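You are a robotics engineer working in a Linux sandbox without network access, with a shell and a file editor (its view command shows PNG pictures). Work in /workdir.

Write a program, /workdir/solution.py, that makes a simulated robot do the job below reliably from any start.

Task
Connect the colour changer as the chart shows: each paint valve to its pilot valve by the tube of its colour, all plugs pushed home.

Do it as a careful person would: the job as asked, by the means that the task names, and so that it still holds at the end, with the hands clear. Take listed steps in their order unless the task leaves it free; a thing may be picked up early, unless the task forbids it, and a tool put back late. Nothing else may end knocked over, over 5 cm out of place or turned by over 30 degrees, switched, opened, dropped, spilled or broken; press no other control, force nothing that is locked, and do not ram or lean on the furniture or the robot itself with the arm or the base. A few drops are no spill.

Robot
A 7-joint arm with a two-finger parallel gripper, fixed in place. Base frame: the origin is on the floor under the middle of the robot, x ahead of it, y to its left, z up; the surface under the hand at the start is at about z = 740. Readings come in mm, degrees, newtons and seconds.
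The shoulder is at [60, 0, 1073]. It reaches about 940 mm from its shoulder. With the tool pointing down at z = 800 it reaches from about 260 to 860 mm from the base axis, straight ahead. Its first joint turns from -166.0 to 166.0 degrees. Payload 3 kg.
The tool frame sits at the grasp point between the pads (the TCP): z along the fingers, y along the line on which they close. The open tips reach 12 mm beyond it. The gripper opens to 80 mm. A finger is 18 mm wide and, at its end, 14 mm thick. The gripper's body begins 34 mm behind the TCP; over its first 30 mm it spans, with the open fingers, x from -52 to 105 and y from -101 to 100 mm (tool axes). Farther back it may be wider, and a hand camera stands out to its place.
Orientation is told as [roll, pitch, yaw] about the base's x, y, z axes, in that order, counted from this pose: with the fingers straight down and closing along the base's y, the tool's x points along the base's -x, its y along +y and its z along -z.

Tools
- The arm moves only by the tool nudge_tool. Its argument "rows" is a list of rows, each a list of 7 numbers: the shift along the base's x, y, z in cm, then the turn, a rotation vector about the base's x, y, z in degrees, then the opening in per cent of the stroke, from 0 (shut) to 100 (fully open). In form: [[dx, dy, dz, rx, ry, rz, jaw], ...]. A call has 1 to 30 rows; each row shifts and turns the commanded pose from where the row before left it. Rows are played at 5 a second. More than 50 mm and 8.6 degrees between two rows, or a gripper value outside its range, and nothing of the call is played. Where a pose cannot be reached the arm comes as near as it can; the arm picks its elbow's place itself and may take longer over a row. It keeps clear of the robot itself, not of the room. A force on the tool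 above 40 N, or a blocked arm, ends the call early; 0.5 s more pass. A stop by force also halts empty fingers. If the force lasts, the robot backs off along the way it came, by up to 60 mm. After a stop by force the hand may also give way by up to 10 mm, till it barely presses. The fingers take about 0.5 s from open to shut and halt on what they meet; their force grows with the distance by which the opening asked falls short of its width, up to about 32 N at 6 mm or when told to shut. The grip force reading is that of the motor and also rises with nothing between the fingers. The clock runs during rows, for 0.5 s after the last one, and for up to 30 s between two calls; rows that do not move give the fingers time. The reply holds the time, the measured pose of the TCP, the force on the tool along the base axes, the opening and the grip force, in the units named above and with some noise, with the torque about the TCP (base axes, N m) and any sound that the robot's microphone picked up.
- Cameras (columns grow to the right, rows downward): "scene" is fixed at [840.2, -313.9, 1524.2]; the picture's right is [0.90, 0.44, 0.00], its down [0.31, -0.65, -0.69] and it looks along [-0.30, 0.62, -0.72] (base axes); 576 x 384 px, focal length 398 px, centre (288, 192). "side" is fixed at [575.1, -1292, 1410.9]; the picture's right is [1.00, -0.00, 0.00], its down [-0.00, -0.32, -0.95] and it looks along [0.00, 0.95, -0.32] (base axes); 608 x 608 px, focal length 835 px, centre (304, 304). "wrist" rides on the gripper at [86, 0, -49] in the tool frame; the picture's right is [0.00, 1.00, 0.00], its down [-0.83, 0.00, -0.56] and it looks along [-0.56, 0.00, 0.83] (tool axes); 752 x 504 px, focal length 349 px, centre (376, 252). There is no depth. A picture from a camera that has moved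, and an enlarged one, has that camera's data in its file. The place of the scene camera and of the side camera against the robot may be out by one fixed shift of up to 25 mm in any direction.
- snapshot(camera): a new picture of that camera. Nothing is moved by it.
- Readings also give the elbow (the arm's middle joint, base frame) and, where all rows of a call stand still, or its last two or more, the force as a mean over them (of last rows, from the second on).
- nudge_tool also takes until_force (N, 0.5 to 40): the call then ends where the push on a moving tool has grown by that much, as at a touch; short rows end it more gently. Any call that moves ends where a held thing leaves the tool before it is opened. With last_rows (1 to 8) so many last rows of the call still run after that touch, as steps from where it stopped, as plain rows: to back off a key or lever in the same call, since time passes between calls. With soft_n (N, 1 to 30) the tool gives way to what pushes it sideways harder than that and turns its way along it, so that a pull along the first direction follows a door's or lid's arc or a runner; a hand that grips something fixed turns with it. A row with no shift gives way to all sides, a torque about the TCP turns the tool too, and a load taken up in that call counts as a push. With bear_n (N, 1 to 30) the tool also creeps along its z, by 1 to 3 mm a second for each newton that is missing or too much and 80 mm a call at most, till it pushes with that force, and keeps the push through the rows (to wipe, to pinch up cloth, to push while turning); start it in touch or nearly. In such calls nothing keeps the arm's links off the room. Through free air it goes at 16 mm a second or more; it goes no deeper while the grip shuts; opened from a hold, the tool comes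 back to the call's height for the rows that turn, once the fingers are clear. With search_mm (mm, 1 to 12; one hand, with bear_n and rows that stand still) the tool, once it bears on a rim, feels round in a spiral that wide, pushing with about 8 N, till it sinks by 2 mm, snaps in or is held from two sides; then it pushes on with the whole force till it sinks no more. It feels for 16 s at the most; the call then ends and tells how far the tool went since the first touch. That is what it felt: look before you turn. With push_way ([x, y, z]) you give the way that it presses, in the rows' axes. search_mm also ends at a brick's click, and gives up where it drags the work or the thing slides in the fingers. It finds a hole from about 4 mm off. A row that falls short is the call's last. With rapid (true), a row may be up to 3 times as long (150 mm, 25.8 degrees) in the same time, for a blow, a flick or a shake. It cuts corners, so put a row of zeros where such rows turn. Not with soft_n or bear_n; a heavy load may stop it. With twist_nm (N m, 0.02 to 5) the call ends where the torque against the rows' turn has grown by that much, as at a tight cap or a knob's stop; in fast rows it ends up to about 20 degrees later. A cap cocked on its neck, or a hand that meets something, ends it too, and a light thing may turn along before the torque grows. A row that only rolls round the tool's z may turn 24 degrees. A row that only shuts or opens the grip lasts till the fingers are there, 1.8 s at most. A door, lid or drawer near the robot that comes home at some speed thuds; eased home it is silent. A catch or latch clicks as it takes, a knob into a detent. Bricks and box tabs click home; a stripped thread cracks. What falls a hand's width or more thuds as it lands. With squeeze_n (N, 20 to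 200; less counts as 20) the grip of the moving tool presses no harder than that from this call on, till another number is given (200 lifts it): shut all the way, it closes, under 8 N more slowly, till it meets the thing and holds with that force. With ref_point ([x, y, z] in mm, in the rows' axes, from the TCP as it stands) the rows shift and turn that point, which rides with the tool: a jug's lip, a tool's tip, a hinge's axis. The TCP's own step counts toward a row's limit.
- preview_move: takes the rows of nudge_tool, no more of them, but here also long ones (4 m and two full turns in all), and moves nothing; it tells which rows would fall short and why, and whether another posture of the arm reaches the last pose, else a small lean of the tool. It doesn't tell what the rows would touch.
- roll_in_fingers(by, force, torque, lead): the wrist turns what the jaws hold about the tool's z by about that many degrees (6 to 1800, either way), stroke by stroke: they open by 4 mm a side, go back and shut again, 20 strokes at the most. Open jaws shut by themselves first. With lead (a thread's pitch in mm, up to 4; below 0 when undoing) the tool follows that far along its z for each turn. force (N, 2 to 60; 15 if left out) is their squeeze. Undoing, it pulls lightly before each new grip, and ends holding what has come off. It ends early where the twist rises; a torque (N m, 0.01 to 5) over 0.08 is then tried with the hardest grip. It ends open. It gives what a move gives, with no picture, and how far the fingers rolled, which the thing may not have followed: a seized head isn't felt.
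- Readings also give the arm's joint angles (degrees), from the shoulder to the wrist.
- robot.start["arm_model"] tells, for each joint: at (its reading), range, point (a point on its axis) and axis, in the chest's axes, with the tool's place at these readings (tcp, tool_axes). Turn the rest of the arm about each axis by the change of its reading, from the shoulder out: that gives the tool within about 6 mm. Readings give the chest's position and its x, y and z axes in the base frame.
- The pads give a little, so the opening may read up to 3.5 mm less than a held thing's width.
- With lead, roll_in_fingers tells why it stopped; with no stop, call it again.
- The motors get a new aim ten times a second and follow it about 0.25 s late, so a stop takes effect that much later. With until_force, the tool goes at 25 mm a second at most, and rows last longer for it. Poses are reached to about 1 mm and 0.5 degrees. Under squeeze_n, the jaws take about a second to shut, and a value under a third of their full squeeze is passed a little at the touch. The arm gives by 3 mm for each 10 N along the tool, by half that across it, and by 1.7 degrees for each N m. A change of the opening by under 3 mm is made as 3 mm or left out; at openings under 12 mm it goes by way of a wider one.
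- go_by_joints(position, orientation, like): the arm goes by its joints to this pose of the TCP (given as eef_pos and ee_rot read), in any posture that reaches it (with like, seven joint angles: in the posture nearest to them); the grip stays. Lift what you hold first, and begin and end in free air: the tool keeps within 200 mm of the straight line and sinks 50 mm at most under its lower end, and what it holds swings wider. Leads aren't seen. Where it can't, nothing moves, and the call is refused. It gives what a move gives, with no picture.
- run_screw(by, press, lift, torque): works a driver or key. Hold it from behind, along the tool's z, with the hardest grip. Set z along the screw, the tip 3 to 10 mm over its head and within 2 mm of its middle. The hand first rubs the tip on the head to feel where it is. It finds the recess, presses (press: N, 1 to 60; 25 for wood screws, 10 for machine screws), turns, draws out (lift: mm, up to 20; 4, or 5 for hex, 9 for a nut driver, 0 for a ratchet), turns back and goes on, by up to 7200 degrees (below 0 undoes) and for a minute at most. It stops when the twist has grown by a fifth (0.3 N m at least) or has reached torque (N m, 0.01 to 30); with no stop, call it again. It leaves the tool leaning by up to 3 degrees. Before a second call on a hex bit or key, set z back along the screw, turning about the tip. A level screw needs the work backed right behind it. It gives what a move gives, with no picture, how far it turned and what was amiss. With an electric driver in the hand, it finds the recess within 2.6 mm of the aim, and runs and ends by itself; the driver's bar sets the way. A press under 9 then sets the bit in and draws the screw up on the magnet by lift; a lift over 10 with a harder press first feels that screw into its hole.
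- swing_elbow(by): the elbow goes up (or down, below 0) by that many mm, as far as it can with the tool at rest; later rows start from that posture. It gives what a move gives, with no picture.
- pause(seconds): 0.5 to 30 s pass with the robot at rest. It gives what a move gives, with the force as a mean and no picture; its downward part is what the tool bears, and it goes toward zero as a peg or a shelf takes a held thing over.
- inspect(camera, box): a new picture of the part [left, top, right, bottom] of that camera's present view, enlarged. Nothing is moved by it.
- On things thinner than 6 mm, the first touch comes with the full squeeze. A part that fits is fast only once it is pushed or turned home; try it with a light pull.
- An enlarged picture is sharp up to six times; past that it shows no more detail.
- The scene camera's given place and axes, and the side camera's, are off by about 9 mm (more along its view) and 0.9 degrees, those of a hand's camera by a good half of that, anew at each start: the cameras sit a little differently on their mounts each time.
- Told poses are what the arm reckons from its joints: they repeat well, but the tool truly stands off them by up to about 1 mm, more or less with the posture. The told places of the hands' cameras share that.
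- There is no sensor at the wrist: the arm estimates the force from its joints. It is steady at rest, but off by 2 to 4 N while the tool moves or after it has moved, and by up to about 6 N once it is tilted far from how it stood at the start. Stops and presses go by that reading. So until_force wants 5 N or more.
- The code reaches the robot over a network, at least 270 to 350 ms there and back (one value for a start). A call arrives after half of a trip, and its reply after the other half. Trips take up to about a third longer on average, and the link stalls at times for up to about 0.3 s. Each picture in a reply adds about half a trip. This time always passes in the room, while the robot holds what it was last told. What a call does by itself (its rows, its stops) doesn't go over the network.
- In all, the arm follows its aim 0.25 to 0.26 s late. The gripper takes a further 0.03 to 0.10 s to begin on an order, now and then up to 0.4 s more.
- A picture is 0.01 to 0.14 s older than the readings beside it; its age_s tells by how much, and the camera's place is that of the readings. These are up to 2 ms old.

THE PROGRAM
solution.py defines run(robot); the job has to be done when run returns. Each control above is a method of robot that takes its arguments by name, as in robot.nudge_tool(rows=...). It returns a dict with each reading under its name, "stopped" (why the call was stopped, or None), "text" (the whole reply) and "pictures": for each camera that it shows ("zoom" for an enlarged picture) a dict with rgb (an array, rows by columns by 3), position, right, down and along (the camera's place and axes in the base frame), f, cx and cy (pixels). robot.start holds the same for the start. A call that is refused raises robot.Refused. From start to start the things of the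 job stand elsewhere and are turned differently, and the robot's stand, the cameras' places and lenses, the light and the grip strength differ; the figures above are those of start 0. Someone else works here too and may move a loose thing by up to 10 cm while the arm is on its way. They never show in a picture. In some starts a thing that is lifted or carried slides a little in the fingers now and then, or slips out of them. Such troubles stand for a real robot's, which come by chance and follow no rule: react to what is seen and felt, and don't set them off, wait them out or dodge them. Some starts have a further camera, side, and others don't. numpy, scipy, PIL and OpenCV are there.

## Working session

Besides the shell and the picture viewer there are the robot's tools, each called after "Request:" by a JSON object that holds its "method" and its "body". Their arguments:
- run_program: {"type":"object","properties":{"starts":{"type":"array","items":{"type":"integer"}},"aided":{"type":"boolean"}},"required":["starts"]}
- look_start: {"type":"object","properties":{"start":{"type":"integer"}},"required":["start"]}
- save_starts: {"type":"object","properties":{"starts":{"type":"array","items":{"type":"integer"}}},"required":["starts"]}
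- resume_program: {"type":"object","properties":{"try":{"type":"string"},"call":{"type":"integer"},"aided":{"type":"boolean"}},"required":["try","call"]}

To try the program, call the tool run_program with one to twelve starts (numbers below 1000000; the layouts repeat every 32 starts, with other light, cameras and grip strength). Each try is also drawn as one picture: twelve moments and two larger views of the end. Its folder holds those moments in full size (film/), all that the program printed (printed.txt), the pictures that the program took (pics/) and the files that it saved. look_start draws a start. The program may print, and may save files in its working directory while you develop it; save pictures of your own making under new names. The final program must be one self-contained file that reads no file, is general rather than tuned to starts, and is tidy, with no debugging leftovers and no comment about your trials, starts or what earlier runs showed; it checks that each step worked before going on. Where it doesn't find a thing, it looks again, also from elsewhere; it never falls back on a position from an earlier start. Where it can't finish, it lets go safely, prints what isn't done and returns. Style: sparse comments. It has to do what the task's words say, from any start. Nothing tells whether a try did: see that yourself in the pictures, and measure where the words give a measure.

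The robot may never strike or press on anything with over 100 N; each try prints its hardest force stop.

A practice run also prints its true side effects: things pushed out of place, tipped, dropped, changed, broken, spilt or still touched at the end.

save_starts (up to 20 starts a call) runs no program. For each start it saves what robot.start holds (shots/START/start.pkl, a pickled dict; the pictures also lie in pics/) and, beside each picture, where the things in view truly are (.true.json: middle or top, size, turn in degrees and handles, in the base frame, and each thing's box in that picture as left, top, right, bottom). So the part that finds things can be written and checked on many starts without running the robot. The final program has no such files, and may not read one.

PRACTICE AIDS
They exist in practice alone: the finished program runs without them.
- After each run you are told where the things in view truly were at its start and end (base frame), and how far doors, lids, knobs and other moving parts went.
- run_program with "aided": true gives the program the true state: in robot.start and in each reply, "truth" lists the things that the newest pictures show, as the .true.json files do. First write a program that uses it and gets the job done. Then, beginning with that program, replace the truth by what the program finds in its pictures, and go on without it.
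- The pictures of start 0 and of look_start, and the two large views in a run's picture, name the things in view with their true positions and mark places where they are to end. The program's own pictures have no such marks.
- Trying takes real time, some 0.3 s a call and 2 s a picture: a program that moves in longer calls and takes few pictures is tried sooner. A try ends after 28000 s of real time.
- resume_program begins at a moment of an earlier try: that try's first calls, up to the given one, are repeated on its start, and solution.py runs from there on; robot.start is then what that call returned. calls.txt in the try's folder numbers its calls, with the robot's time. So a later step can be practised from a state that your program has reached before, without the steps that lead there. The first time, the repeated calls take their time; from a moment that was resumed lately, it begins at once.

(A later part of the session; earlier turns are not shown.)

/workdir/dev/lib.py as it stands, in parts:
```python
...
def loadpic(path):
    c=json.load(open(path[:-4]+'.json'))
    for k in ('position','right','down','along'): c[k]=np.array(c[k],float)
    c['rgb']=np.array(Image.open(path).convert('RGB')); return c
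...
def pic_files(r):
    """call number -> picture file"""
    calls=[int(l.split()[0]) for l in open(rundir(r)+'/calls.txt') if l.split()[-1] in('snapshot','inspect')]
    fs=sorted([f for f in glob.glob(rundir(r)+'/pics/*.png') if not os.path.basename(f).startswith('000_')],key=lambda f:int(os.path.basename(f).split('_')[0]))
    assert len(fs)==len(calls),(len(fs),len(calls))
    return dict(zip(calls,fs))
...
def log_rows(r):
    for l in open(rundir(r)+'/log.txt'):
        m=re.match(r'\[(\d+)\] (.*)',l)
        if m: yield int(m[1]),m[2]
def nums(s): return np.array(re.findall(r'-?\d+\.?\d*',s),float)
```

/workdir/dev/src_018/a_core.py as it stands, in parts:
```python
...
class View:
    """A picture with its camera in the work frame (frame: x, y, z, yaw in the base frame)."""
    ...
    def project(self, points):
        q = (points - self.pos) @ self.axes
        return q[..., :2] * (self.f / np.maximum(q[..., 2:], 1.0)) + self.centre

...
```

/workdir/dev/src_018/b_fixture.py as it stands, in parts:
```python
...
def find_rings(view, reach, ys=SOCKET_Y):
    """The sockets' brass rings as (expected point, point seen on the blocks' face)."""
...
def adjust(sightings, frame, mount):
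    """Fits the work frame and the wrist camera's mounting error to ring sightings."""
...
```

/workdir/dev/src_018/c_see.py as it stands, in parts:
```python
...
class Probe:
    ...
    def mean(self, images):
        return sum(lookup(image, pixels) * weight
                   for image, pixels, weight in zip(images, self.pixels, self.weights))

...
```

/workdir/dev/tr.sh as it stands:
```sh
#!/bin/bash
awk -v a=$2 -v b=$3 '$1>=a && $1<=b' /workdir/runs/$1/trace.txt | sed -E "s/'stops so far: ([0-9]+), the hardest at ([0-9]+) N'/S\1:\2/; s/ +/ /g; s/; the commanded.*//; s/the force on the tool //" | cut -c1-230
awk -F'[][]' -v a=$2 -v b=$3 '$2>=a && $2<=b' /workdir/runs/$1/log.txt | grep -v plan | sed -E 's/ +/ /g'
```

```bash
cd /workdir/dev && cat > t27.py <<'E'
from lib import *
np.set_printoptions(precision=2)
for r in sys.argv[1:]:
    P=pic_files(r); cal=[(n,nums(l)) for n,l in log_rows(r) if l.startswith('cal')]
    frame,mount=cal[-1][1][1:5],cal[-1][1][5:11]; S=[]
    for n,_ in cal:
        p=loadpic(P[n]); v=View(p,frame,mount); R=find_rings(v,12); pts,seen=map(np.array,zip(*R)); S.append((p,pts,v.project(seen)))
    f,m,e=adjust(S,frame,mount); print(r,f,m,round(e,2))
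    for i,(n,_) in enumerate(cal):
        p,pts,px=S[i]; f2,m2,e2=adjust(S[:i]+S[i+1:],f,m)
        print(n,'age',p.get('age_s'),'res',(View(p,f,m).project(pts)-px).mean(0),'without',f2,m2,round(e2,2),(View(p,f2,m2).project(pts)-px).mean(0))
E
python3 t27.py 018_start37026 017_start25 012_start9233; ./tr.sh 018_start37026 1 20 | head -14 | cut -c1-150
```

```text
018_start37026 [524.77 453.52 740.68  44.9 ] [-0.82  0.97 -2.61  0.17 -0.51  0.36] 0.69
2 age 0.028 res [-0.7  -0.24] without [524.76 453.16 740.76  44.91] [-1.42  0.6  -2.57  0.07 -0.41  0.39] 0.68 [-1.09 -0.54]
4 age 0.037 res [-0.03  0.05] without [524.78 453.53 740.68  44.9 ] [-0.77  0.96 -2.62  0.17 -0.52  0.35] 0.75 [-0.03  0.07]
6 age 0.051 res [-0.1  -1.07] without [524.41 453.73 740.3   44.98] [-0.33  0.21 -2.55  0.05 -0.52  0.33] 0.64 [-0.38 -1.59]
9 age 0.043 res [0.46 1.08] without [525.09 453.22 740.8   44.8 ] [-1.15  0.85 -2.65  0.14 -0.54  0.41] 0.66 [0.64 1.8 ]
11 age 0.035 res [0.42 0.2 ] without [525.03 453.26 740.64  44.98] [-1.6   0.69 -2.61  0.13 -0.45  0.28] 0.7 [0.72 0.34]
14 age 0.048 res [ 0.43 -1.05] without [525.1  452.92 739.62  44.81] [-1.55  0.11 -2.11  0.17 -0.51  0.41] 0.64 [ 1.05 -1.68]
19 age 0.042 res [-0.12  1.15] without [524.57 454.12 741.34  44.96] [ 0.09  2.58 -2.82  0.43 -0.58  0.31] 0.53 [-0.14  1.89]
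017_start25 [700.83 347.08 740.83  45.03] [ 5.56  4.17 -6.43  0.06  0.29  0.39] 0.31
2 age 0.052 res [ 0.1  -0.03] without [700.79 347.12 740.91  45.02] [ 5.72  4.14 -6.42  0.04  0.27  0.39] 0.34 [ 0.17 -0.09]
4 age 0.035 res [ 0.25 -0.24] without [700.85 347.07 740.82  45.04] [ 5.46  4.24 -6.42  0.07  0.3   0.39] 0.31 [ 0.31 -0.3 ]
6 age 0.022 res [0.05 0.71] without [701.15 346.76 740.97  45.01] [ 5.04  4.31 -6.48  0.08  0.3   0.39] 0.24 [0.15 0.98]
9 age 0.021 res [-0.25  0.04] without [701.   346.92 740.42  45.04] [ 5.33  3.78 -6.15  0.05  0.3   0.38] 0.31 [-0.55  0.19]
11 age 0.024 res [-0.16 -0.39] without [700.8  347.24 740.75  45.  ] [ 5.87  4.55 -6.38  0.13  0.26  0.41] 0.28 [-0.29 -0.67]
14 age 0.052 res [-0.25  0.59] without [700.66 347.4  741.24  45.06] [ 5.97  4.34 -6.56  0.03  0.28  0.37] 0.24 [-0.49  0.94]
16 age 0.052 res [ 0.07 -0.24] without [700.55 347.06 740.59  44.99] [ 5.68  3.56 -6.51 -0.02  0.3   0.43] 0.29 [ 0.12 -0.44]
012_start9233 [557.12 345.41 737.97  45.02] [ 2.93 -2.23  2.67  0.02  0.22 -0.56] 0.2
2 age 0.027 res [-0.32  0.02] without [557.18 345.3  737.92  45.03] [ 2.56 -2.21  2.68  0.05  0.28 -0.56] 0.16 [-0.55  0.06]
4 age 0.037 res [-0.16  0.12] without [557.12 345.42 737.96  45.01] [ 3.01 -2.26  2.65  0.02  0.21 -0.55] 0.21 [-0.2   0.15]
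6 age 0.036 res [ 0.2  -0.24] without [557.25 345.88 738.15  44.99] [ 3.3  -1.88  2.89  0.01  0.18 -0.53] 0.18 [ 0.62 -0.35]
12 age 0.035 res [-0.09 -0.09] without [556.94 345.54 737.88  45.  ] [ 3.28 -2.31  2.66  0.02  0.19 -0.54] 0.2 [-0.12 -0.13]
14 age 0.033 res [0.25 0.05] without [557.25 345.26 737.97  45.07] [ 2.46 -2.31  2.68  0.01  0.26 -0.59] 0.19 [0.45 0.09]
17 age 0.027 res [-0.07  0.01] without [557.1  345.44 738.17  45.01] [ 3.03 -2.06  2.56  0.03  0.21 -0.55] 0.22 [-0.2  0. ]
19 age 0.039 res [0.23 0.02] without [557.01 344.9  737.98  45.  ] [ 2.85 -2.23  2.38  0.08  0.17 -0.54] 0.17 [0.75 0.11]
1 2.3 [-130. -0.4 220.2] [ 0. -11.9 0.2] F [-0.1 0.1 1.1] w 79.9 [ 50. 1. -6. 140. 0. 28. -0.] []
3 4.8 [-100.2 -0.1 140.2] [ -0.1 -20. -0. ] F [ 1.5 -0.2 -1.5] w 79.9 [ 48. 15. -3. 140. 6. 5. -6.] []
5 7.7 [-120. 230.2 109.9] [ 0. -20.1 -30.1] F [-0.7 -0.4 -1. ] w 79.9 [110. 30. -39. 129. 1. 17. 61.] []
7 9.3 [-118.2 227.6 139.8] [ 0. -20. -29.9] F [ 1.3 -1.3 -1.4] w 79.9 [113. 26. -42. 130. -1. 21. 62.] []
8 11.5 [-89.6 200.4 130.2] [19.8 -8.1 0.2] F [2.8 0.4 0.1] w 79.9 [ 56. 22. 8. 125. 37. 23. -16.] []
10 14.2 [-80.2 20.1 99.7] [ -0.1 -24.9 0. ] F [ 0.8 0.6 -0.4] w 79.9 [ 52. 24. 0. 136. 30. -6. -24.] []
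12 15.8 [-80.2 19.9 139.5] [ 0.1 -25.1 0.1] F [ 1.6 0.6 -1.1] w 79.9 [ 60. 18. -9. 138. 28. -1. -21.] []
13 17.7 [-109.7 -150.1 129.9] [-19.8 -17.8 -0. ] F [-0.4 -0.4 -1.3] w 79.9 [ 82. 28. -47. 138. 16. 4. -15.] []
15 20.3 [-217.9 -118.6 339.1] [-19.5 -18. -0. ] F [1.3 1.1 0.2] w 79.9 [ 157. 44. -125. 150. 34. 39. -35.] []
16 25.6 [-217.7 -119.2 339.8] [ 0. 0. -16.1] F [ 0.3 0.7 -1.3] w 79.9 [ 25. -17. 3. 136. 1. 61. -1.] []
17 27.0 [-217.7 -118.9 339.7] [ 0. 0. -16.1] F [ 0.2 0.6 -1.3] w 79.9 [ 25. -17. 3. 136. 1. 61. -1.] []
18 29.4 [-130. -179.3 109.6] [ 0.1 -22. 27.9] F [-0.4 0.5 -0.1] w 79.9 [ 18. 20. 8. 133. 47. 19. -91.] []
20 31.0 [-129.5 -178.6 140.4] [ 0.1 -22. 27.8] F [ 0.7 0.6 -1.3] w 79.9 [ 19. 15. 6. 134. 43. 22. -87.] []
[2] cal 15 [523.8 458. 739.2 45.4] [ 0. 0.4 -0.3 -0. -0.1 -0.1] 0.04
```

```bash
cd /workdir && wc -l src/*.py solution.py && cat dev/build.sh && ls
```

```text
   117 src/a_core.py
    75 src/b_fixture.py
   357 src/c_see.py
    32 src/c_socket.py
    73 src/d_chart.py
   105 src/e1_rod.py
   419 src/e2_plan.py
   144 src/f_arm.py
    51 src/g_setup.py
   292 src/h_job.py
  1691 solution.py
  3356 total
#!/bin/bash
cd /workdir
if [ "$1" = final ]; then cat src/*.py | grep -v '# DEV$' > solution.py
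else cat src/a_core.py dev/devhooks.py $(ls src/*.py | tail -n +2) > solution.py; fi
python3 -m py_compile solution.py && wc -l solution.py
__pycache__
dev
pics
runs
shots
solution.py
src
start0
```

```bash
cd /workdir && cat src/h_job.py
```

```text
def read_wiring(arm):
    """For each colour the y of its paint valve's socket and of its pilot valve's."""
    def sight(pos, lean):
        return Sight(arm.picture_from(np.array(pos), tool_axes(0, lean)), arm.frame, arm.mount)

    for back, aside, up in ((0, 0, 0), (20, 50, 20), (20, -50, 20), (-10, 0, 40), (40, 0, -10)):
        digits = pilot_digits([sight([-100 - back, y + aside / 3, 150], 22) for y in (-235, 235)])
        pilots = digits is not None and read_chart(sight([-40 - back, aside, 325 + up], 35), digits)
        if pilots:
            return {colour: (y, PILOT_Y[pilots[colour]]) for colour, y in zip(COLOURS, PAINT_Y)}
    raise GiveUp("the chart could not be read")


class Job:
    def __init__(self, arm):
        self.arm = arm
        self.sockets = {}
        # Sockets whose plug is known to be in, was heard to snap, has had its last press
        self.seated, self.latched, self.pressed = set(), set(), set()
        self.looks = 0

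    def sight(self, picture):
        return Sight(picture, self.arm.frame, self.arm.mount)

    def sweep(self, stations):
        stations = stations[::-1] if self.arm.pos[1] > 0 else stations
        return [self.sight(self.arm.picture_of(target, eye)) for target, eye in stations]

    def overhead(self):
        self.looks += 1
        ys = np.linspace(-370, 370, 8) + 20 * (self.looks % 3 - 1)
        sights = self.sweep([([-100, y, 0], [-205, y, 265]) if n % 2 else ([-85, y, 0], [-115, y, 290])
                             for n, y in enumerate(ys)])
        if any(self.seated.isdisjoint(pair) for pair in self.sockets.values()):
            sights += self.sweep([([-250, y, 0], [-260, y, 290] if n % 2 else [-330, y, 265])
                                  for n, y in enumerate(np.linspace(-340, 340, 5))])
        return sights

    def aslant(self):
        ys = np.linspace(-420, 420, 10) + 20 * (self.looks % 3 - 1)
        return self.sweep([([-110, y, 0], [-250, 0.9 * y, 175]) if n % 2 else ([-160, y, 0], [-190, 0.8 * y, 300])
                           for n, y in enumerate(ys)])

    def holds_plug(self):
        return 9 < self.arm.width < 13.5

    def let_go(self, opening=14):
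        """Opens the fingers and rises; where a tube hangs on them, it sinks again and tries beside."""
        arm = self.arm
        if arm.opening < 5:
            arm.move(opening=max(arm.width + 7.5, opening))
        clear = arm.pos - 55 * arm.axes[:, 2]
        arm.move(clear, step=15)
        for aside in (0, 30, -30):
            arm.move(clear + aside * arm.axes[:, 1], opening=80)
            if arm.move(np.r_[arm.pos[:2], max(clear[2], 130)], until_force=12):
                break

    def offset_seen(self, move):
        """How far to the side the thing to be grasped now lies; None if it is not there."""
        plug, grasp = move.plug, move.grasp
        sight, side = self.sight(self.arm.picture()), grasp.axes[:, 1]
        if move.by_tube:
            offsets = np.arange(-5, 5.1, 0.5)
            mask = sight.sample(sight.masks[plug.colour], grasp.spot + offsets[:, None] * side) / 255
            LOG("hover tube", mask.max(), mask @ offsets / (mask.sum() + 1e-6))  # DEV
            return side * np.clip(mask @ offsets / mask.sum(), -2, 2) if mask.max() > 0.3 else None
        pose, support = fit_plug([sight], plug.colour, plug.pose,
                                 lambda pose: (pose - plug.pose) * [0.3, 0.3, 1, 0.1, 0.5])
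        aside, score = (pose[:3] - plug.pos) @ side, plug_score([sight] * 2, plug.colour, plug.pose)
        LOG("hover", pose - plug.pose, aside, support, score)  # DEV
        if support < 0.3 or score < 0.2 or abs(aside) > 3.5 or abs(pose[3] - plug.pose[3]) > 12:
            return None
        return side * aside

    def pick(self, move):
        arm, grasp = self.arm, move.grasp
        arm.travel(np.r_[grasp.hover[:2], 150], grasp.axes)
        offset = self.offset_seen(move) if arm.settle(grasp.hover, grasp.axes) else None
        if offset is None:
            return False
        pos = grasp.pos + offset
        arm.move(opening=grasp.opening)
        arm.ease_to(pos - move.by_tube * 2 * UP, grasp.axes)
        LOG("down", arm.pos - pos, arm.force)  # DEV
        if move.by_tube:
            arm.move(arm.pos + 0.9 * UP)
        if np.linalg.norm(arm.pos - pos) < 3 and (move.socket is None or arm.pos[2] < pos[2] + 1.8):
            arm.move(opening=1.5 * move.by_tube, rest=1)
            LOG("shut", arm.width)  # DEV
            if 2 < arm.width < 6.5 if move.by_tube else self.holds_plug():
                return True
        self.let_go()
        return False

    def lay_down(self, opening=14):
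        arm = self.arm
        arm.ease_to(np.r_[arm.pos[:2], 17])
        self.let_go(opening)

    def shift(self, move):
        """Lays the held plug or tube elsewhere; where it snags, it is eased back and put down."""
        arm, lifted = self.arm, move.lifts
        if move.plug.socket is not None:
            self.seated.discard(move.plug.socket)
            self.latched.discard(move.plug.socket)
            arm.move(arm.pos - [25, 0, 0], step=4)
            arm.heard.clear()
        if not arm.follow(move.poses(), step=20, until_force=11):
            LOG("SNAG", arm.pos, arm.force)  # DEV
            back = move.places[0] - arm.pos
            arm.move(arm.pos + back * (1 if lifted else min(30 / (np.linalg.norm(back) + 1), 1)), step=20)
            lifted = False
        LOG("shifted", self.arm.pos, self.arm.force, self.arm.width)  # DEV
        self.lay_down(40 if lifted else 14)

    def push(self, line, lead, rises=(0,)):
        """Keeps the arm's aim so far ahead along the socket's line until the plug gives no more."""
        arm = self.arm
        for _ in range(4):
            x = arm.pos[0]
            way = [(x + 4, 0)] + [(min(x + lead, -4), rise) for rise in rises]
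            arm.follow([(np.array([aim, line[1], line[2] + rise]), None) for aim, rise in way], step=2.5, rest=1)
            LOG("push", arm.pos, arm.force, arm.width, arm.heard, bool(arm.reading["stopped"]))  # DEV
            if arm.pos[0] < x + 0.8:
                break
            if "snap" in arm.heard:
                lead, rises = 8, (0,)

    def push_home(self, y, line):
        """Pushes the held plug home, rocking it if it binds, and opens the fingers."""
        arm = self.arm
        self.push(line, 11)
        if "snap" not in arm.heard and y not in self.latched:
            LOG("ROCK")  # DEV
            self.push(line, 13.5, (0, 2.5, -2.5, 0))
        if "snap" in arm.heard:
            self.latched.add(y)
            self.seated.add(y)
        arm.move(arm.pos + [1, 0, 0], step=5)
        arm.move(opening=max(arm.width + 7, 19))

    def press(self, y):
        """Takes a fresh grip on the plug in a socket and pushes it home; False if none is felt."""
        arm, grasp = self.arm, seated_grasp(y)
        arm.ease_to(grasp.pos, grasp.axes)
        if np.linalg.norm(arm.pos - grasp.pos) > 3:
            return False
        arm.move(opening=0, rest=1)
        arm.heard.discard("snap")
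        LOG("press", y, arm.pos, arm.width)  # DEV
        if not 9 < arm.width < 17:
            return False
        self.push_home(y, arm.pos)
        return True

    def last_press(self, y):
        arm, grasp = self.arm, seated_grasp(y)
        arm.travel(np.r_[grasp.hover[:2], 150], grasp.axes)
        if not (arm.settle(grasp.hover, grasp.axes, opening=grasp.opening) and self.press(y)):
            LOG("NOT FELT", y)  # DEV
            self.seated.discard(y)
        elif y in self.latched:
            self.pressed.add(y)
        self.let_go()

    def probe(self, mouth):
        """How far the held plug's pin goes in from that place of the tool."""
        arm, near = self.arm, mouth - [6, 0, 0]
        arm.follow([(np.r_[near[0] - 5, line[1:]], None) for line in (arm.pos, mouth)], step=8)
        arm.settle(near, step=8)
        if abs(arm.pos - near)[1:].max() > 0.5:
            arm.settle(near)
        for _ in range(2):
            arm.move(mouth + [9, 0, 0], step=2, until_force=12)
            LOG("entry", arm.pos - mouth, arm.force, bool(arm.reading["stopped"]))  # DEV
            if arm.pos[0] > mouth[0] + 4:
                break
        return arm.pos[0] - mouth[0]

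    def enter(self, move):
        """Sets the held plug's pin into its socket; returns a point on the line to push along, or None."""
        arm, grasp, y, axes = self.arm, move.grasp, move.socket, tool_axes(0, LEAN)
        ahead = ((move.plug.pos - grasp.pos) @ heading(grasp.yaw, grasp.lean - LEAN)
                 + abs(wrap(grasp.yaw - move.plug.pose[3])) / 8)
        held = np.array([ahead, 0, -GRIP_ABOVE])
        front = np.array([-14 - PLUG_TIP, y, SOCKET_Z - 17]) - held
        arm.move(np.r_[front[:2], 65], axes)
        for rises in ((0, 2.4, -2.4, 4.8), (0, -4.8, 1.2, -1.2, 7.2)):
            if not arm.settle(front, axes, step=12) or not self.holds_plug():
                return None
            close_up = arm.robot.inspect(camera="wrist", box=BETWEEN_FINGERS)["pictures"]["zoom"]
            plug, hole = find_held(arm.view(close_up), arm.pos + held, y)
            mouth, line = (arm.pos + hole - plug.along(part) for part in (PLUG_TIP, -3.0))
            depths = []
            for rise in rises:
                depths.append(self.probe(mouth + rise * UP))
                if depths[-1] > min(4.5, min(depths) + 3.5) or "snap" in arm.heard:
                    return line
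                if np.ptp(depths) > 3.5 and self.probe(mouth + rises[np.argmax(depths)] * UP) > min(depths) + 3:
                    return line
                LOG("MISS")  # DEV
            arm.move(mouth - [12, 0, 0], step=5)
        return None

    def connect(self, move):
        arm, y = self.arm, move.socket
        carried = arm.follow(move.poses(), step=20) and self.holds_plug()
        line = self.enter(move) if carried else None
        if line is not None:
            self.latched.discard(y)
            self.push_home(y, line)
            for _ in range(2):
                if y not in self.latched: LOG("NO SNAP")  # DEV
                if y in self.latched or not self.press(y):
                    break
            self.let_go()
        elif arm.width > 2:
            LOG("ENTER FAILED" if carried else "CARRY FAILED", arm.width, arm.reading["stopped"])  # DEV
            if carried:
                arm.follow(move.poses()[::-1] + [(move.grasp.pos + 20 * UP, None)], step=20)
            self.lay_down()
        else:
            LOG("LOST")  # DEV
            self.let_go()

    def survey(self, planner):
        """Looks the bench over and returns the next move, or None."""
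        if "pop" in self.arm.heard:
            LOG("POP")  # DEV
            self.seated.clear()
            self.pressed.clear()
        self.arm.heard.clear()
        sights, found = [], []
        for look in (self.overhead, self.aslant):
            more = look()
            sights += more
            found = find_plugs(more, self.sockets, self.seated, found)
            plugs = join_up(sights, found)
            SAVE("survey", (self.arm.frame, self.arm.mount, [(p.colour, p.pose, p.tube, p.socket, p.score, p.under) for p in plugs]))  # DEV
            LOG("survey" if look == self.overhead else "SURVEY2", len(found), "seated", sum(p.socket is not None for p in plugs), "latched", len(self.latched))  # DEV
            move = planner.choose(plugs)
            if len(found) == len(SOCKET_Y) or move and move.socket is not None:
                break
        self.seated = {plug.socket for plug in found} - {None}
        return move

    def work(self):
        arm = self.arm
        calibrate(arm, find_changer(arm))
        self.sockets = read_wiring(arm)
        planner, idle = Planner(arm, self.sockets), 0
        while idle < 5 and len(planner.tried) < 90:
            move = self.survey(planner)
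            idle = 0 if move else idle + 1
            if move:
                if not move.socket: LOG("predict", *[p.pose for p in move.after])  # DEV
                LOG("PICK" if move.socket else "LIFT" if len(move.way) > 2 else "DRAG", move.plug.colour, move.plug.pose, "to", move.socket or np.array(move.way[-1]), move.grasp.pos, move.grasp.yaw, move.grasp.lean, move.by_tube, "cost", move.cost, move.grasp.cost)  # DEV
                planner.tried.append(move)
                self.pressed.clear()
                if not self.pick(move):
                    LOG("PICK FAILED")  # DEV
                    continue
                if move.socket is None:
                    self.shift(move)
                else:
                    self.connect(move)
            elif self.seated == set(SOCKET_Y):
                if self.pressed == self.seated:
                    return
                for y in sorted(self.seated - self.pressed):
                    self.last_press(y)
        raise GiveUp("no further plug could be brought home")


def run(robot):
    robot = Counted(robot)  # DEV
    arm = Arm(robot)
    job = Job(arm)
    try:
        job.work()
        for y in (235, 68, -68, -235): arm.picture_of([-10, y, 40], [-60, y, 235]), robot.inspect(camera="wrist", box=[216, 200, 536, 304])  # DEV
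        print("All eight tubes are connected as the chart shows.")
    except (GiveUp, robot.Refused) as reason:
        if arm.opening < 5 and arm.pos[0] < -40:
            job.lay_down()
        elif arm.pos[2] < 100:
            job.let_go()
        arm.move(np.r_[arm.pos[:2], max(arm.pos[2], 180)])
        home = job.latched & job.seated
        left = [colour for colour in COLOURS if not home.issuperset(job.sockets.get(colour, [None]))]
        print(f"Not done: {', '.join(left) or 'the last check of the plugs'} ({reason}).")
```

```bash
cd /workdir && cat src/a_core.py src/b_fixture.py src/f_arm.py src/g_setup.py
```

```text
"""Connects the colour changer's pilot tubes as its chart shows.

Lengths are mm, angles degrees. The work frame lies on the bench under the middle of the
socket row: x into the valve blocks, y along them to the left, z up.
"""
from contextlib import suppress

import cv2
import numpy as np
from scipy import ndimage
from scipy.optimize import least_squares, linear_sum_assignment
from scipy.spatial.distance import cdist
from scipy.spatial.transform import Rotation

COLOURS = ("red", "orange", "yellow", "green", "blue", "purple", "white", "brown")
HUES = {"red": 0, "orange": 25, "yellow": 52, "green": 130, "blue": 218, "purple": 274}

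# The colour changer
BENCH_Z = 740.0
PAINT_Y = np.array([119.0, 85, 51, 17, -17, -51, -85, -119])
PILOT_Y = np.array([286.0, 252, 218, 184, -184, -218, -252, -286])
SOCKET_Y = np.r_[PAINT_Y, PILOT_Y]
SOCKET_Z, LABEL_Z, CAP_X, CAP_Z = 39.8, 62.0, 25.0, 111.0

# A plug's pin, barrel and ferrule: (rear, front, rear radius, front radius) from the barrel's middle
PLUG_PARTS = np.array([[13.0, 25, 2.5, 2.5], [-13, 13, 6.4, 6.4], [-22, -13, 3, 4.5]])
PLUG_TIP, PLUG_SHOULDER, PLUG_TAIL, PLUG_R = 25.0, 13.0, -22.0, 6.5
IN_SOCKET = np.array([11, 4, 5, 14, 18])
TUBE_LENGTH, TUBE_R, TUBE_STEP = 360.0, 2.2, 5.0

# The arm
REACH = 700.0
CAMERA_AT, CAMERA_ALONG = np.array([86, 0, -48.5]), np.array([-0.562, 0, 0.827])
BETWEEN_FINGERS = [253, 339, 499, 504]
TOOL_DOWN = np.diag([-1.0, 1.0, -1.0])
UP = np.array([0.0, 0.0, 1.0])


class GiveUp(Exception):
    pass


def unit(v):
    return v / np.maximum(np.linalg.norm(v, axis=-1, keepdims=True), 1e-9)


def wrap(angle):
    return (angle + 180) % 360 - 180


def turn_z(angle):
    return Rotation.from_euler("z", angle, degrees=True).as_matrix()


def heading(yaw, pitch=0.0):
    yaw, pitch = np.broadcast_arrays(np.radians(yaw), np.radians(pitch))
    return np.stack([np.cos(yaw) * np.cos(pitch), np.sin(yaw) * np.cos(pitch), np.sin(pitch)], -1)


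def yaw_of(v):
    return np.degrees(np.arctan2(v[..., 1], v[..., 0]))


def tool_axes(yaw=0.0, lean=0.0, roll=0.0):
    """Tool axes as columns; a positive lean swings the fingertips forward."""
    angles = np.stack(np.broadcast_arrays(roll, -lean, yaw), -1)
    return Rotation.from_euler("xyz", angles, degrees=True).as_matrix() @ TOOL_DOWN


def grid(xs, ys, zs):
    return np.stack(np.meshgrid(xs, ys, zs, indexing="ij"), -1).astype(np.float32).squeeze()


def blur(image, sigma):
    return cv2.GaussianBlur(image.astype(np.float32), (0, 0), sigma)


def ramp(x, zero, one):
    return np.clip((x - zero) / (one - zero), 0, 1)


def lookup(image, pixels):
    """Bilinear values of an image at pixel places of any shape; zero outside."""
    flat = pixels.reshape(-1, 2)
    width = min(max(len(flat), 1), 4096)
    padded = np.zeros((len(flat) // width + 1, width, 2), np.float32)
    padded.reshape(-1, 2)[:len(flat)] = flat.clip(-9, 9999)
    source = image if image.dtype == np.uint8 else image.astype(np.float32, copy=False)
    values = cv2.remap(source, padded, None, cv2.INTER_LINEAR).astype(np.float32)
    depth = image.shape[2:]
    return values.reshape(-1, *depth)[:len(flat)].reshape(pixels.shape[:-1] + depth)


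class View:
    """A picture with its camera in the work frame (frame: x, y, z, yaw in the base frame)."""

    def __init__(self, picture, frame, mount=np.zeros(6)):
        told = np.stack([picture[k] for k in ("right", "down", "along")], 1)
        told = Rotation.from_matrix(told).as_matrix()
        back = turn_z(-frame[3])
        self.pos = back @ (picture["position"] + told @ mount[:3] - frame[:3])
        self.axes = back @ told @ Rotation.from_rotvec(mount[3:], degrees=True).as_matrix()
        self.f, self.centre = picture["f"], np.array([picture["cx"], picture["cy"]]) - 0.5
        self.rgb = picture["rgb"]

    def project(self, points):
        q = (points - self.pos) @ self.axes
        return q[..., :2] * (self.f / np.maximum(q[..., 2:], 1.0)) + self.centre

    def sample(self, image, points):
        return lookup(image, self.project(points))

    def shows(self, points):
        uv = self.project(points)
        return ((uv >= 0) & (uv <= np.array(self.rgb.shape[1::-1]) - 1)).all(-1)


def changer_height(points, margin=0.0):
    """Height of the valve blocks, and of the chart behind them, under each point."""
    x, y = points[..., 0] + margin, abs(points[..., 1]) - margin
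    height = np.where(x > 14, 117.0, np.where((x > 5) & (y > 160), 110.0, 73.0))
    height = np.maximum(height * (x < 75 + 2 * margin), np.minimum((x - 60) * 1.75, 290))
    return height * ((x > 0) & (y < 307))


def guess_changer(view):
    """Best (score, x, y, yaw) for the rows of coloured caps and labels between dark blocks."""
    hue, sat, val = cv2.split(cv2.cvtColor(blur(view.rgb, 0.7) / 255, cv2.COLOR_RGB2HSV))
    step, pad = 5.0, 70
    xs, ys = np.arange(-200, 1200, step), np.arange(-1100, 1100, step)

    def level(mask, z):
        return np.pad(blur(view.sample(mask, grid(xs, ys, z)), 0.8), pad)

    marks = []
    for y, centre in zip(PAINT_Y, HUES.values()):
        mask = (abs(wrap(hue - centre)) < (13 if centre < 90 else 28)) & (sat > 0.35) & (val > 0.15)
        marks += [(level(mask, CAP_Z), CAP_X, y), (level(mask, LABEL_Z), 0, y)]
    dark = 0.25 * level((val < 0.5 * np.percentile(val, 80)) & (sat < 0.35), 20)
    marks += [(dark, 0, y) for y in PILOT_Y]
    best = (0.0, 0.0, 0.0, 0.0)
    for yaw in np.arange(-120, 120, 2.0):
        total, turn = 0, turn_z(yaw)[:2, :2]
        for image, x, y in marks:
            i, j = np.rint(turn @ [x, y] / step).astype(int) + pad
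            total = total + image[i:i + len(xs), j:j + len(ys)]
        i, j = np.unravel_index(total.argmax(), total.shape)
        best = max(best, (total[i, j], xs[i], ys[j], yaw))
    return best


def peak(scores):
    """Height and sub-cell place of a score map's maximum, counted from the map's middle."""
    i, j = np.array(np.unravel_index(scores[1:-1, 1:-1].argmax(), np.array(scores.shape) - 2)) + 1
    fine = [0.5 * (a - c) / min(a - 2 * b + c, -1e-6)
            for a, b, c in (scores[i - 1:i + 2, j], scores[i, j - 1:j + 2])]
    if max(np.abs(fine)) > 1:
        return 0.0, np.zeros(2)
    return scores[i, j], np.array([i, j]) + fine - (np.array(scores.shape) - 1) / 2


def find_rings(view, reach, ys=SOCKET_Y):
    """The sockets' brass rings as (expected point, point seen on the blocks' face)."""
    cell = 0.25
    span = np.arange(-11, 11.1, cell)
    radius = np.hypot(*np.meshgrid(span, span))
    template = blur((radius > 5.75) & (radius < 8.5), 2.5)
    span = np.arange(-11 - reach, 11.1 + reach, cell)
    found = []
    for y in ys:
        points = grid(0, y + span, SOCKET_Z + span)
        if view.shows(points).all():
            patch = view.sample(view.rgb, points)
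            scores = cv2.matchTemplate(patch[..., 0] - patch[..., 2], template, cv2.TM_CCOEFF_NORMED)
            score, shift = peak(scores)
            if score > 0.8:
                centre = np.array([0, y, SOCKET_Z])
                found.append((centre, centre + np.r_[0, shift * cell]))
    return found


def adjust(sightings, frame, mount):
    """Fits the work frame and the wrist camera's mounting error to ring sightings."""
    def misfit(x):
        errors = [(View(picture, x[:4], x[4:]).project(points) - pixels).ravel()
                  for picture, points, pixels in sightings]
        return np.concatenate(errors + [x[4:7] / 8, x[7:] / 0.8, [(x[2] - BENCH_Z) / 10]])

    fit = least_squares(misfit, np.r_[frame, mount], loss="soft_l1")
    return fit.x[:4], fit.x[4:], np.sqrt(np.mean(fit.fun[:-7] ** 2))


class Arm:
    """Moves the tool and takes wrist pictures, all in the work frame."""

    def __init__(self, robot):
        self.robot = robot
        self.frame, self.mount = np.array([0, 0, BENCH_Z, 0]), np.zeros(6)
        self.reading = robot.start
        self.opening = self.reading["grip_width"]
        self.shoulder_in_base = np.array(self.reading["chest position"]) + [60, 0, 0]
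        self.aim = self.pose_in_base()
        self.heard = set()

    def pose_in_base(self):
        turn = Rotation.from_euler("xyz", self.reading["ee_rot"], degrees=True).as_matrix()
        return np.array(self.reading["eef_pos"]), turn @ TOOL_DOWN

    def local(self, point):
        return (point - self.frame[:3]) @ turn_z(self.frame[3])

    @property
    def pos(self):
        return self.local(self.pose_in_base()[0])

    @property
    def axes(self):
        return turn_z(-self.frame[3]) @ self.pose_in_base()[1]

    @property
    def force(self):
        return np.array(self.reading["wrist_force"]) @ turn_z(self.frame[3])

    @property
    def width(self):
        return self.reading["grip_width"]

    def stretch(self, pos, axes):
        """Distance from the shoulder to the wrist's centre."""
        along = axes[..., 2]
        out = pos - 207 * along - self.local(self.shoulder_in_base)
        axial = (out * along).sum(-1)
        return np.hypot(axial, np.sqrt((out ** 2).sum(-1) - axial ** 2) - 88)

    def rows(self, poses, step):
        turn, (here, facing), rows = turn_z(self.frame[3]), self.aim, []
        for pos, axes in poses:
            there = here if pos is None else turn @ pos + self.frame[:3]
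            turned = facing if axes is None else turn @ axes
            spin = Rotation.from_matrix(turned @ facing.T).as_rotvec(degrees=True)
            count = int(max(np.linalg.norm(there - here) / step, np.linalg.norm(spin) / 8)) + 1
            row = np.r_[(there - here) / 10, spin] / count
            rows += [row.tolist() + [float(np.clip(self.opening / 0.8, 0, 100))]] * count
            here, facing = there, turned
        return rows, (here, facing)

    def follow(self, poses, opening=None, step=45.0, rest=0, **options):
        """Goes through the poses; False if the move was stopped."""
        if opening is not None:
            self.opening = opening
        rows, aim = self.rows(poses, step)
        rows += [[0.0] * 6 + rows[-1][6:]] * rest
        for first in range(0, len(rows), 30):
            self.note(self.robot.nudge_tool(rows=rows[first:first + 30], **options))
            if self.reading["stopped"] or "out of reach" in self.reading["text"]:
                return False
        if "bear_n" not in options:
            self.aim = aim
        return True

    def note(self, reading):
        self.reading = reading
        self.aim = self.pose_in_base()
        for line in reading["text"].splitlines():
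            if line.startswith("heard:"):
                self.heard |= {sound for sound in ("snap", "pop") if sound in line}
        TRACE(self)  # DEV

    def settle(self, pos, axes=None, **options):
        """Goes to a pose in free air and counts further moves from where the tool comes to rest."""
        done = self.move(pos, axes, rest=2, **options)
        self.aim = self.pose_in_base()
        return done

    def move(self, pos=None, axes=None, **options):
        return self.follow([(pos, axes)], **options)

    def ease_to(self, pos, axes=None):
        """Goes to a pose, slowly over the last few mm, and stops at a touch."""
        way = pos - self.pos
        poses = [(pos - short * unit(way), axes) for short in np.arange(min(np.linalg.norm(way), 5) // 1, -1, -1)]
        return self.follow(poses, until_force=10)

    def unwind(self):
        """Draws the hand up and back with the wrist as it stands, and takes the plain posture there."""
        joints, inward = self.reading["joint angles"], self.inward(self.pos)
        forearm_rise, flipped = abs(joints[1]) + joints[3] - 115, abs(joints[4]) > 80
        tilt = Rotation.from_rotvec(flipped * forearm_rise * np.cross(UP, inward), degrees=True)
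        pos = np.r_[(self.local(self.shoulder_in_base) - 450 * inward)[:2], 340]
        self.move(pos, tilt.as_matrix() @ self.axes)
        LOG("UNWIND", np.array(joints), np.array(self.reading["joint angles"]), self.pos)  # DEV
        if self.pos[2] > 270:
            bearing = float(yaw_of(-inward) + self.frame[3])
            with suppress(self.robot.Refused):
                self.note(self.robot.go_by_joints(position=self.aim[0].tolist(), orientation=[0, 0, bearing],
                                                  like=[bearing, -20, 0, 135, 0, 65, 0]))
            self.settle(None)

    def travel(self, pos, axes):
        """Goes to a pose high above the bench, with the hand open and the arm unwound."""
        if self.pos[2] < 125:
            self.move(np.r_[self.pos[:2], 140])
        if (np.abs(self.reading["joint angles"])[[2, 4]] > [45, 80]).any():
            self.unwind()
        if not self.move(pos, axes, opening=80, rest=1):
            self.unwind()
            self.move(pos, axes, rest=1)

    def picture(self):
        return self.robot.snapshot(camera="wrist")["pictures"]["wrist"]

    def inward(self, pos):
        return unit((self.local(self.shoulder_in_base) - pos) * [1, 1, 0])

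    def picture_from(self, pos, axes):
        while self.stretch(pos, axes) > REACH - 20:
            pos = pos + 5 * self.inward(pos)
        self.travel(pos, axes)
        return self.picture()

    def picture_of(self, target, eye):
        """A picture of a point, from as near to eye as the arm reaches."""
        while True:
            along = unit(np.subtract(target, eye))
            roll = np.arcsin(np.clip(along[1] / CAMERA_ALONG[2], -0.7, 0.7))
            lean = np.arctan2(along[0], -along[2]) + np.arctan2(CAMERA_ALONG[0], CAMERA_ALONG[2] * np.cos(roll))
            axes = tool_axes(0, np.degrees(lean), np.degrees(roll))
            pos = eye - axes @ CAMERA_AT
            if self.stretch(pos, axes) <= REACH - 20:
                return self.picture_from(pos, axes)
            eye = eye + 5 * self.inward(pos)

    def view(self, picture):
        return View(picture, self.frame, self.mount)


def find_changer(arm):
    """Sets the work frame roughly and returns a wrist picture of the whole changer."""
    base = np.array([0, 0, BENCH_Z, 0])

    def pictures():
        start = arm.robot.start["pictures"]
        yield from (start[name] for name in ("wrist", "scene", "side") if name in start)
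        for bearing in (45, 0, -45, 80):
            arm.frame = base
            yield arm.picture_from(430 * heading(bearing) + 330 * UP, tool_axes(bearing, 10))
            yield arm.robot.snapshot(camera="scene")["pictures"]["scene"]

    for picture in pictures():
        for confirmed in (False, True):
            score, x, y, yaw = guess_changer(View(picture, base))
            if score < 8:
                break
            arm.frame = np.array([x, y, BENCH_Z, yaw])
            if confirmed:
                return picture
            picture = arm.picture_from(np.array([-130, 0, 220]), tool_axes(0, 12))
    raise GiveUp("the colour changer was not found")


def calibrate(arm, overview):
    """Refines the work frame and the camera mount from several views of the sockets."""
    stations = [([-100, 0, 140], (0, 20, 0)), ([-120, 230, 110], (-30, 20, 0)),
                ([-90, 200, 130], (0, 8, 20)), ([-80, 20, 100], (0, 25, 0)),
                ([-110, -150, 130], (0, 18, -20)), ([-130, -180, 110], (28, 22, 0))]
    sightings, error = [], np.inf

    def add(picture, reach):
        view = arm.view(picture)
        rings = find_rings(view, reach)
        if len(rings) < 3:
            return error
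        points, seen = map(np.array, zip(*rings))
        sightings.append((picture, points, view.project(seen)))
        arm.frame, arm.mount, misfit = adjust(sightings, arm.frame, arm.mount)
        LOG("cal", len(rings), arm.frame, arm.mount, round(misfit, 2))  # DEV
        return misfit

    add(overview, 15)
    for lift in (0, 25):
        for pos, angles in stations:
            error = add(arm.picture_from(pos + lift * UP, tool_axes(*angles)), 12)
        if len(sightings) >= 6 and error < 1.5:
            return
    raise GiveUp("the sockets could not be measured")
```

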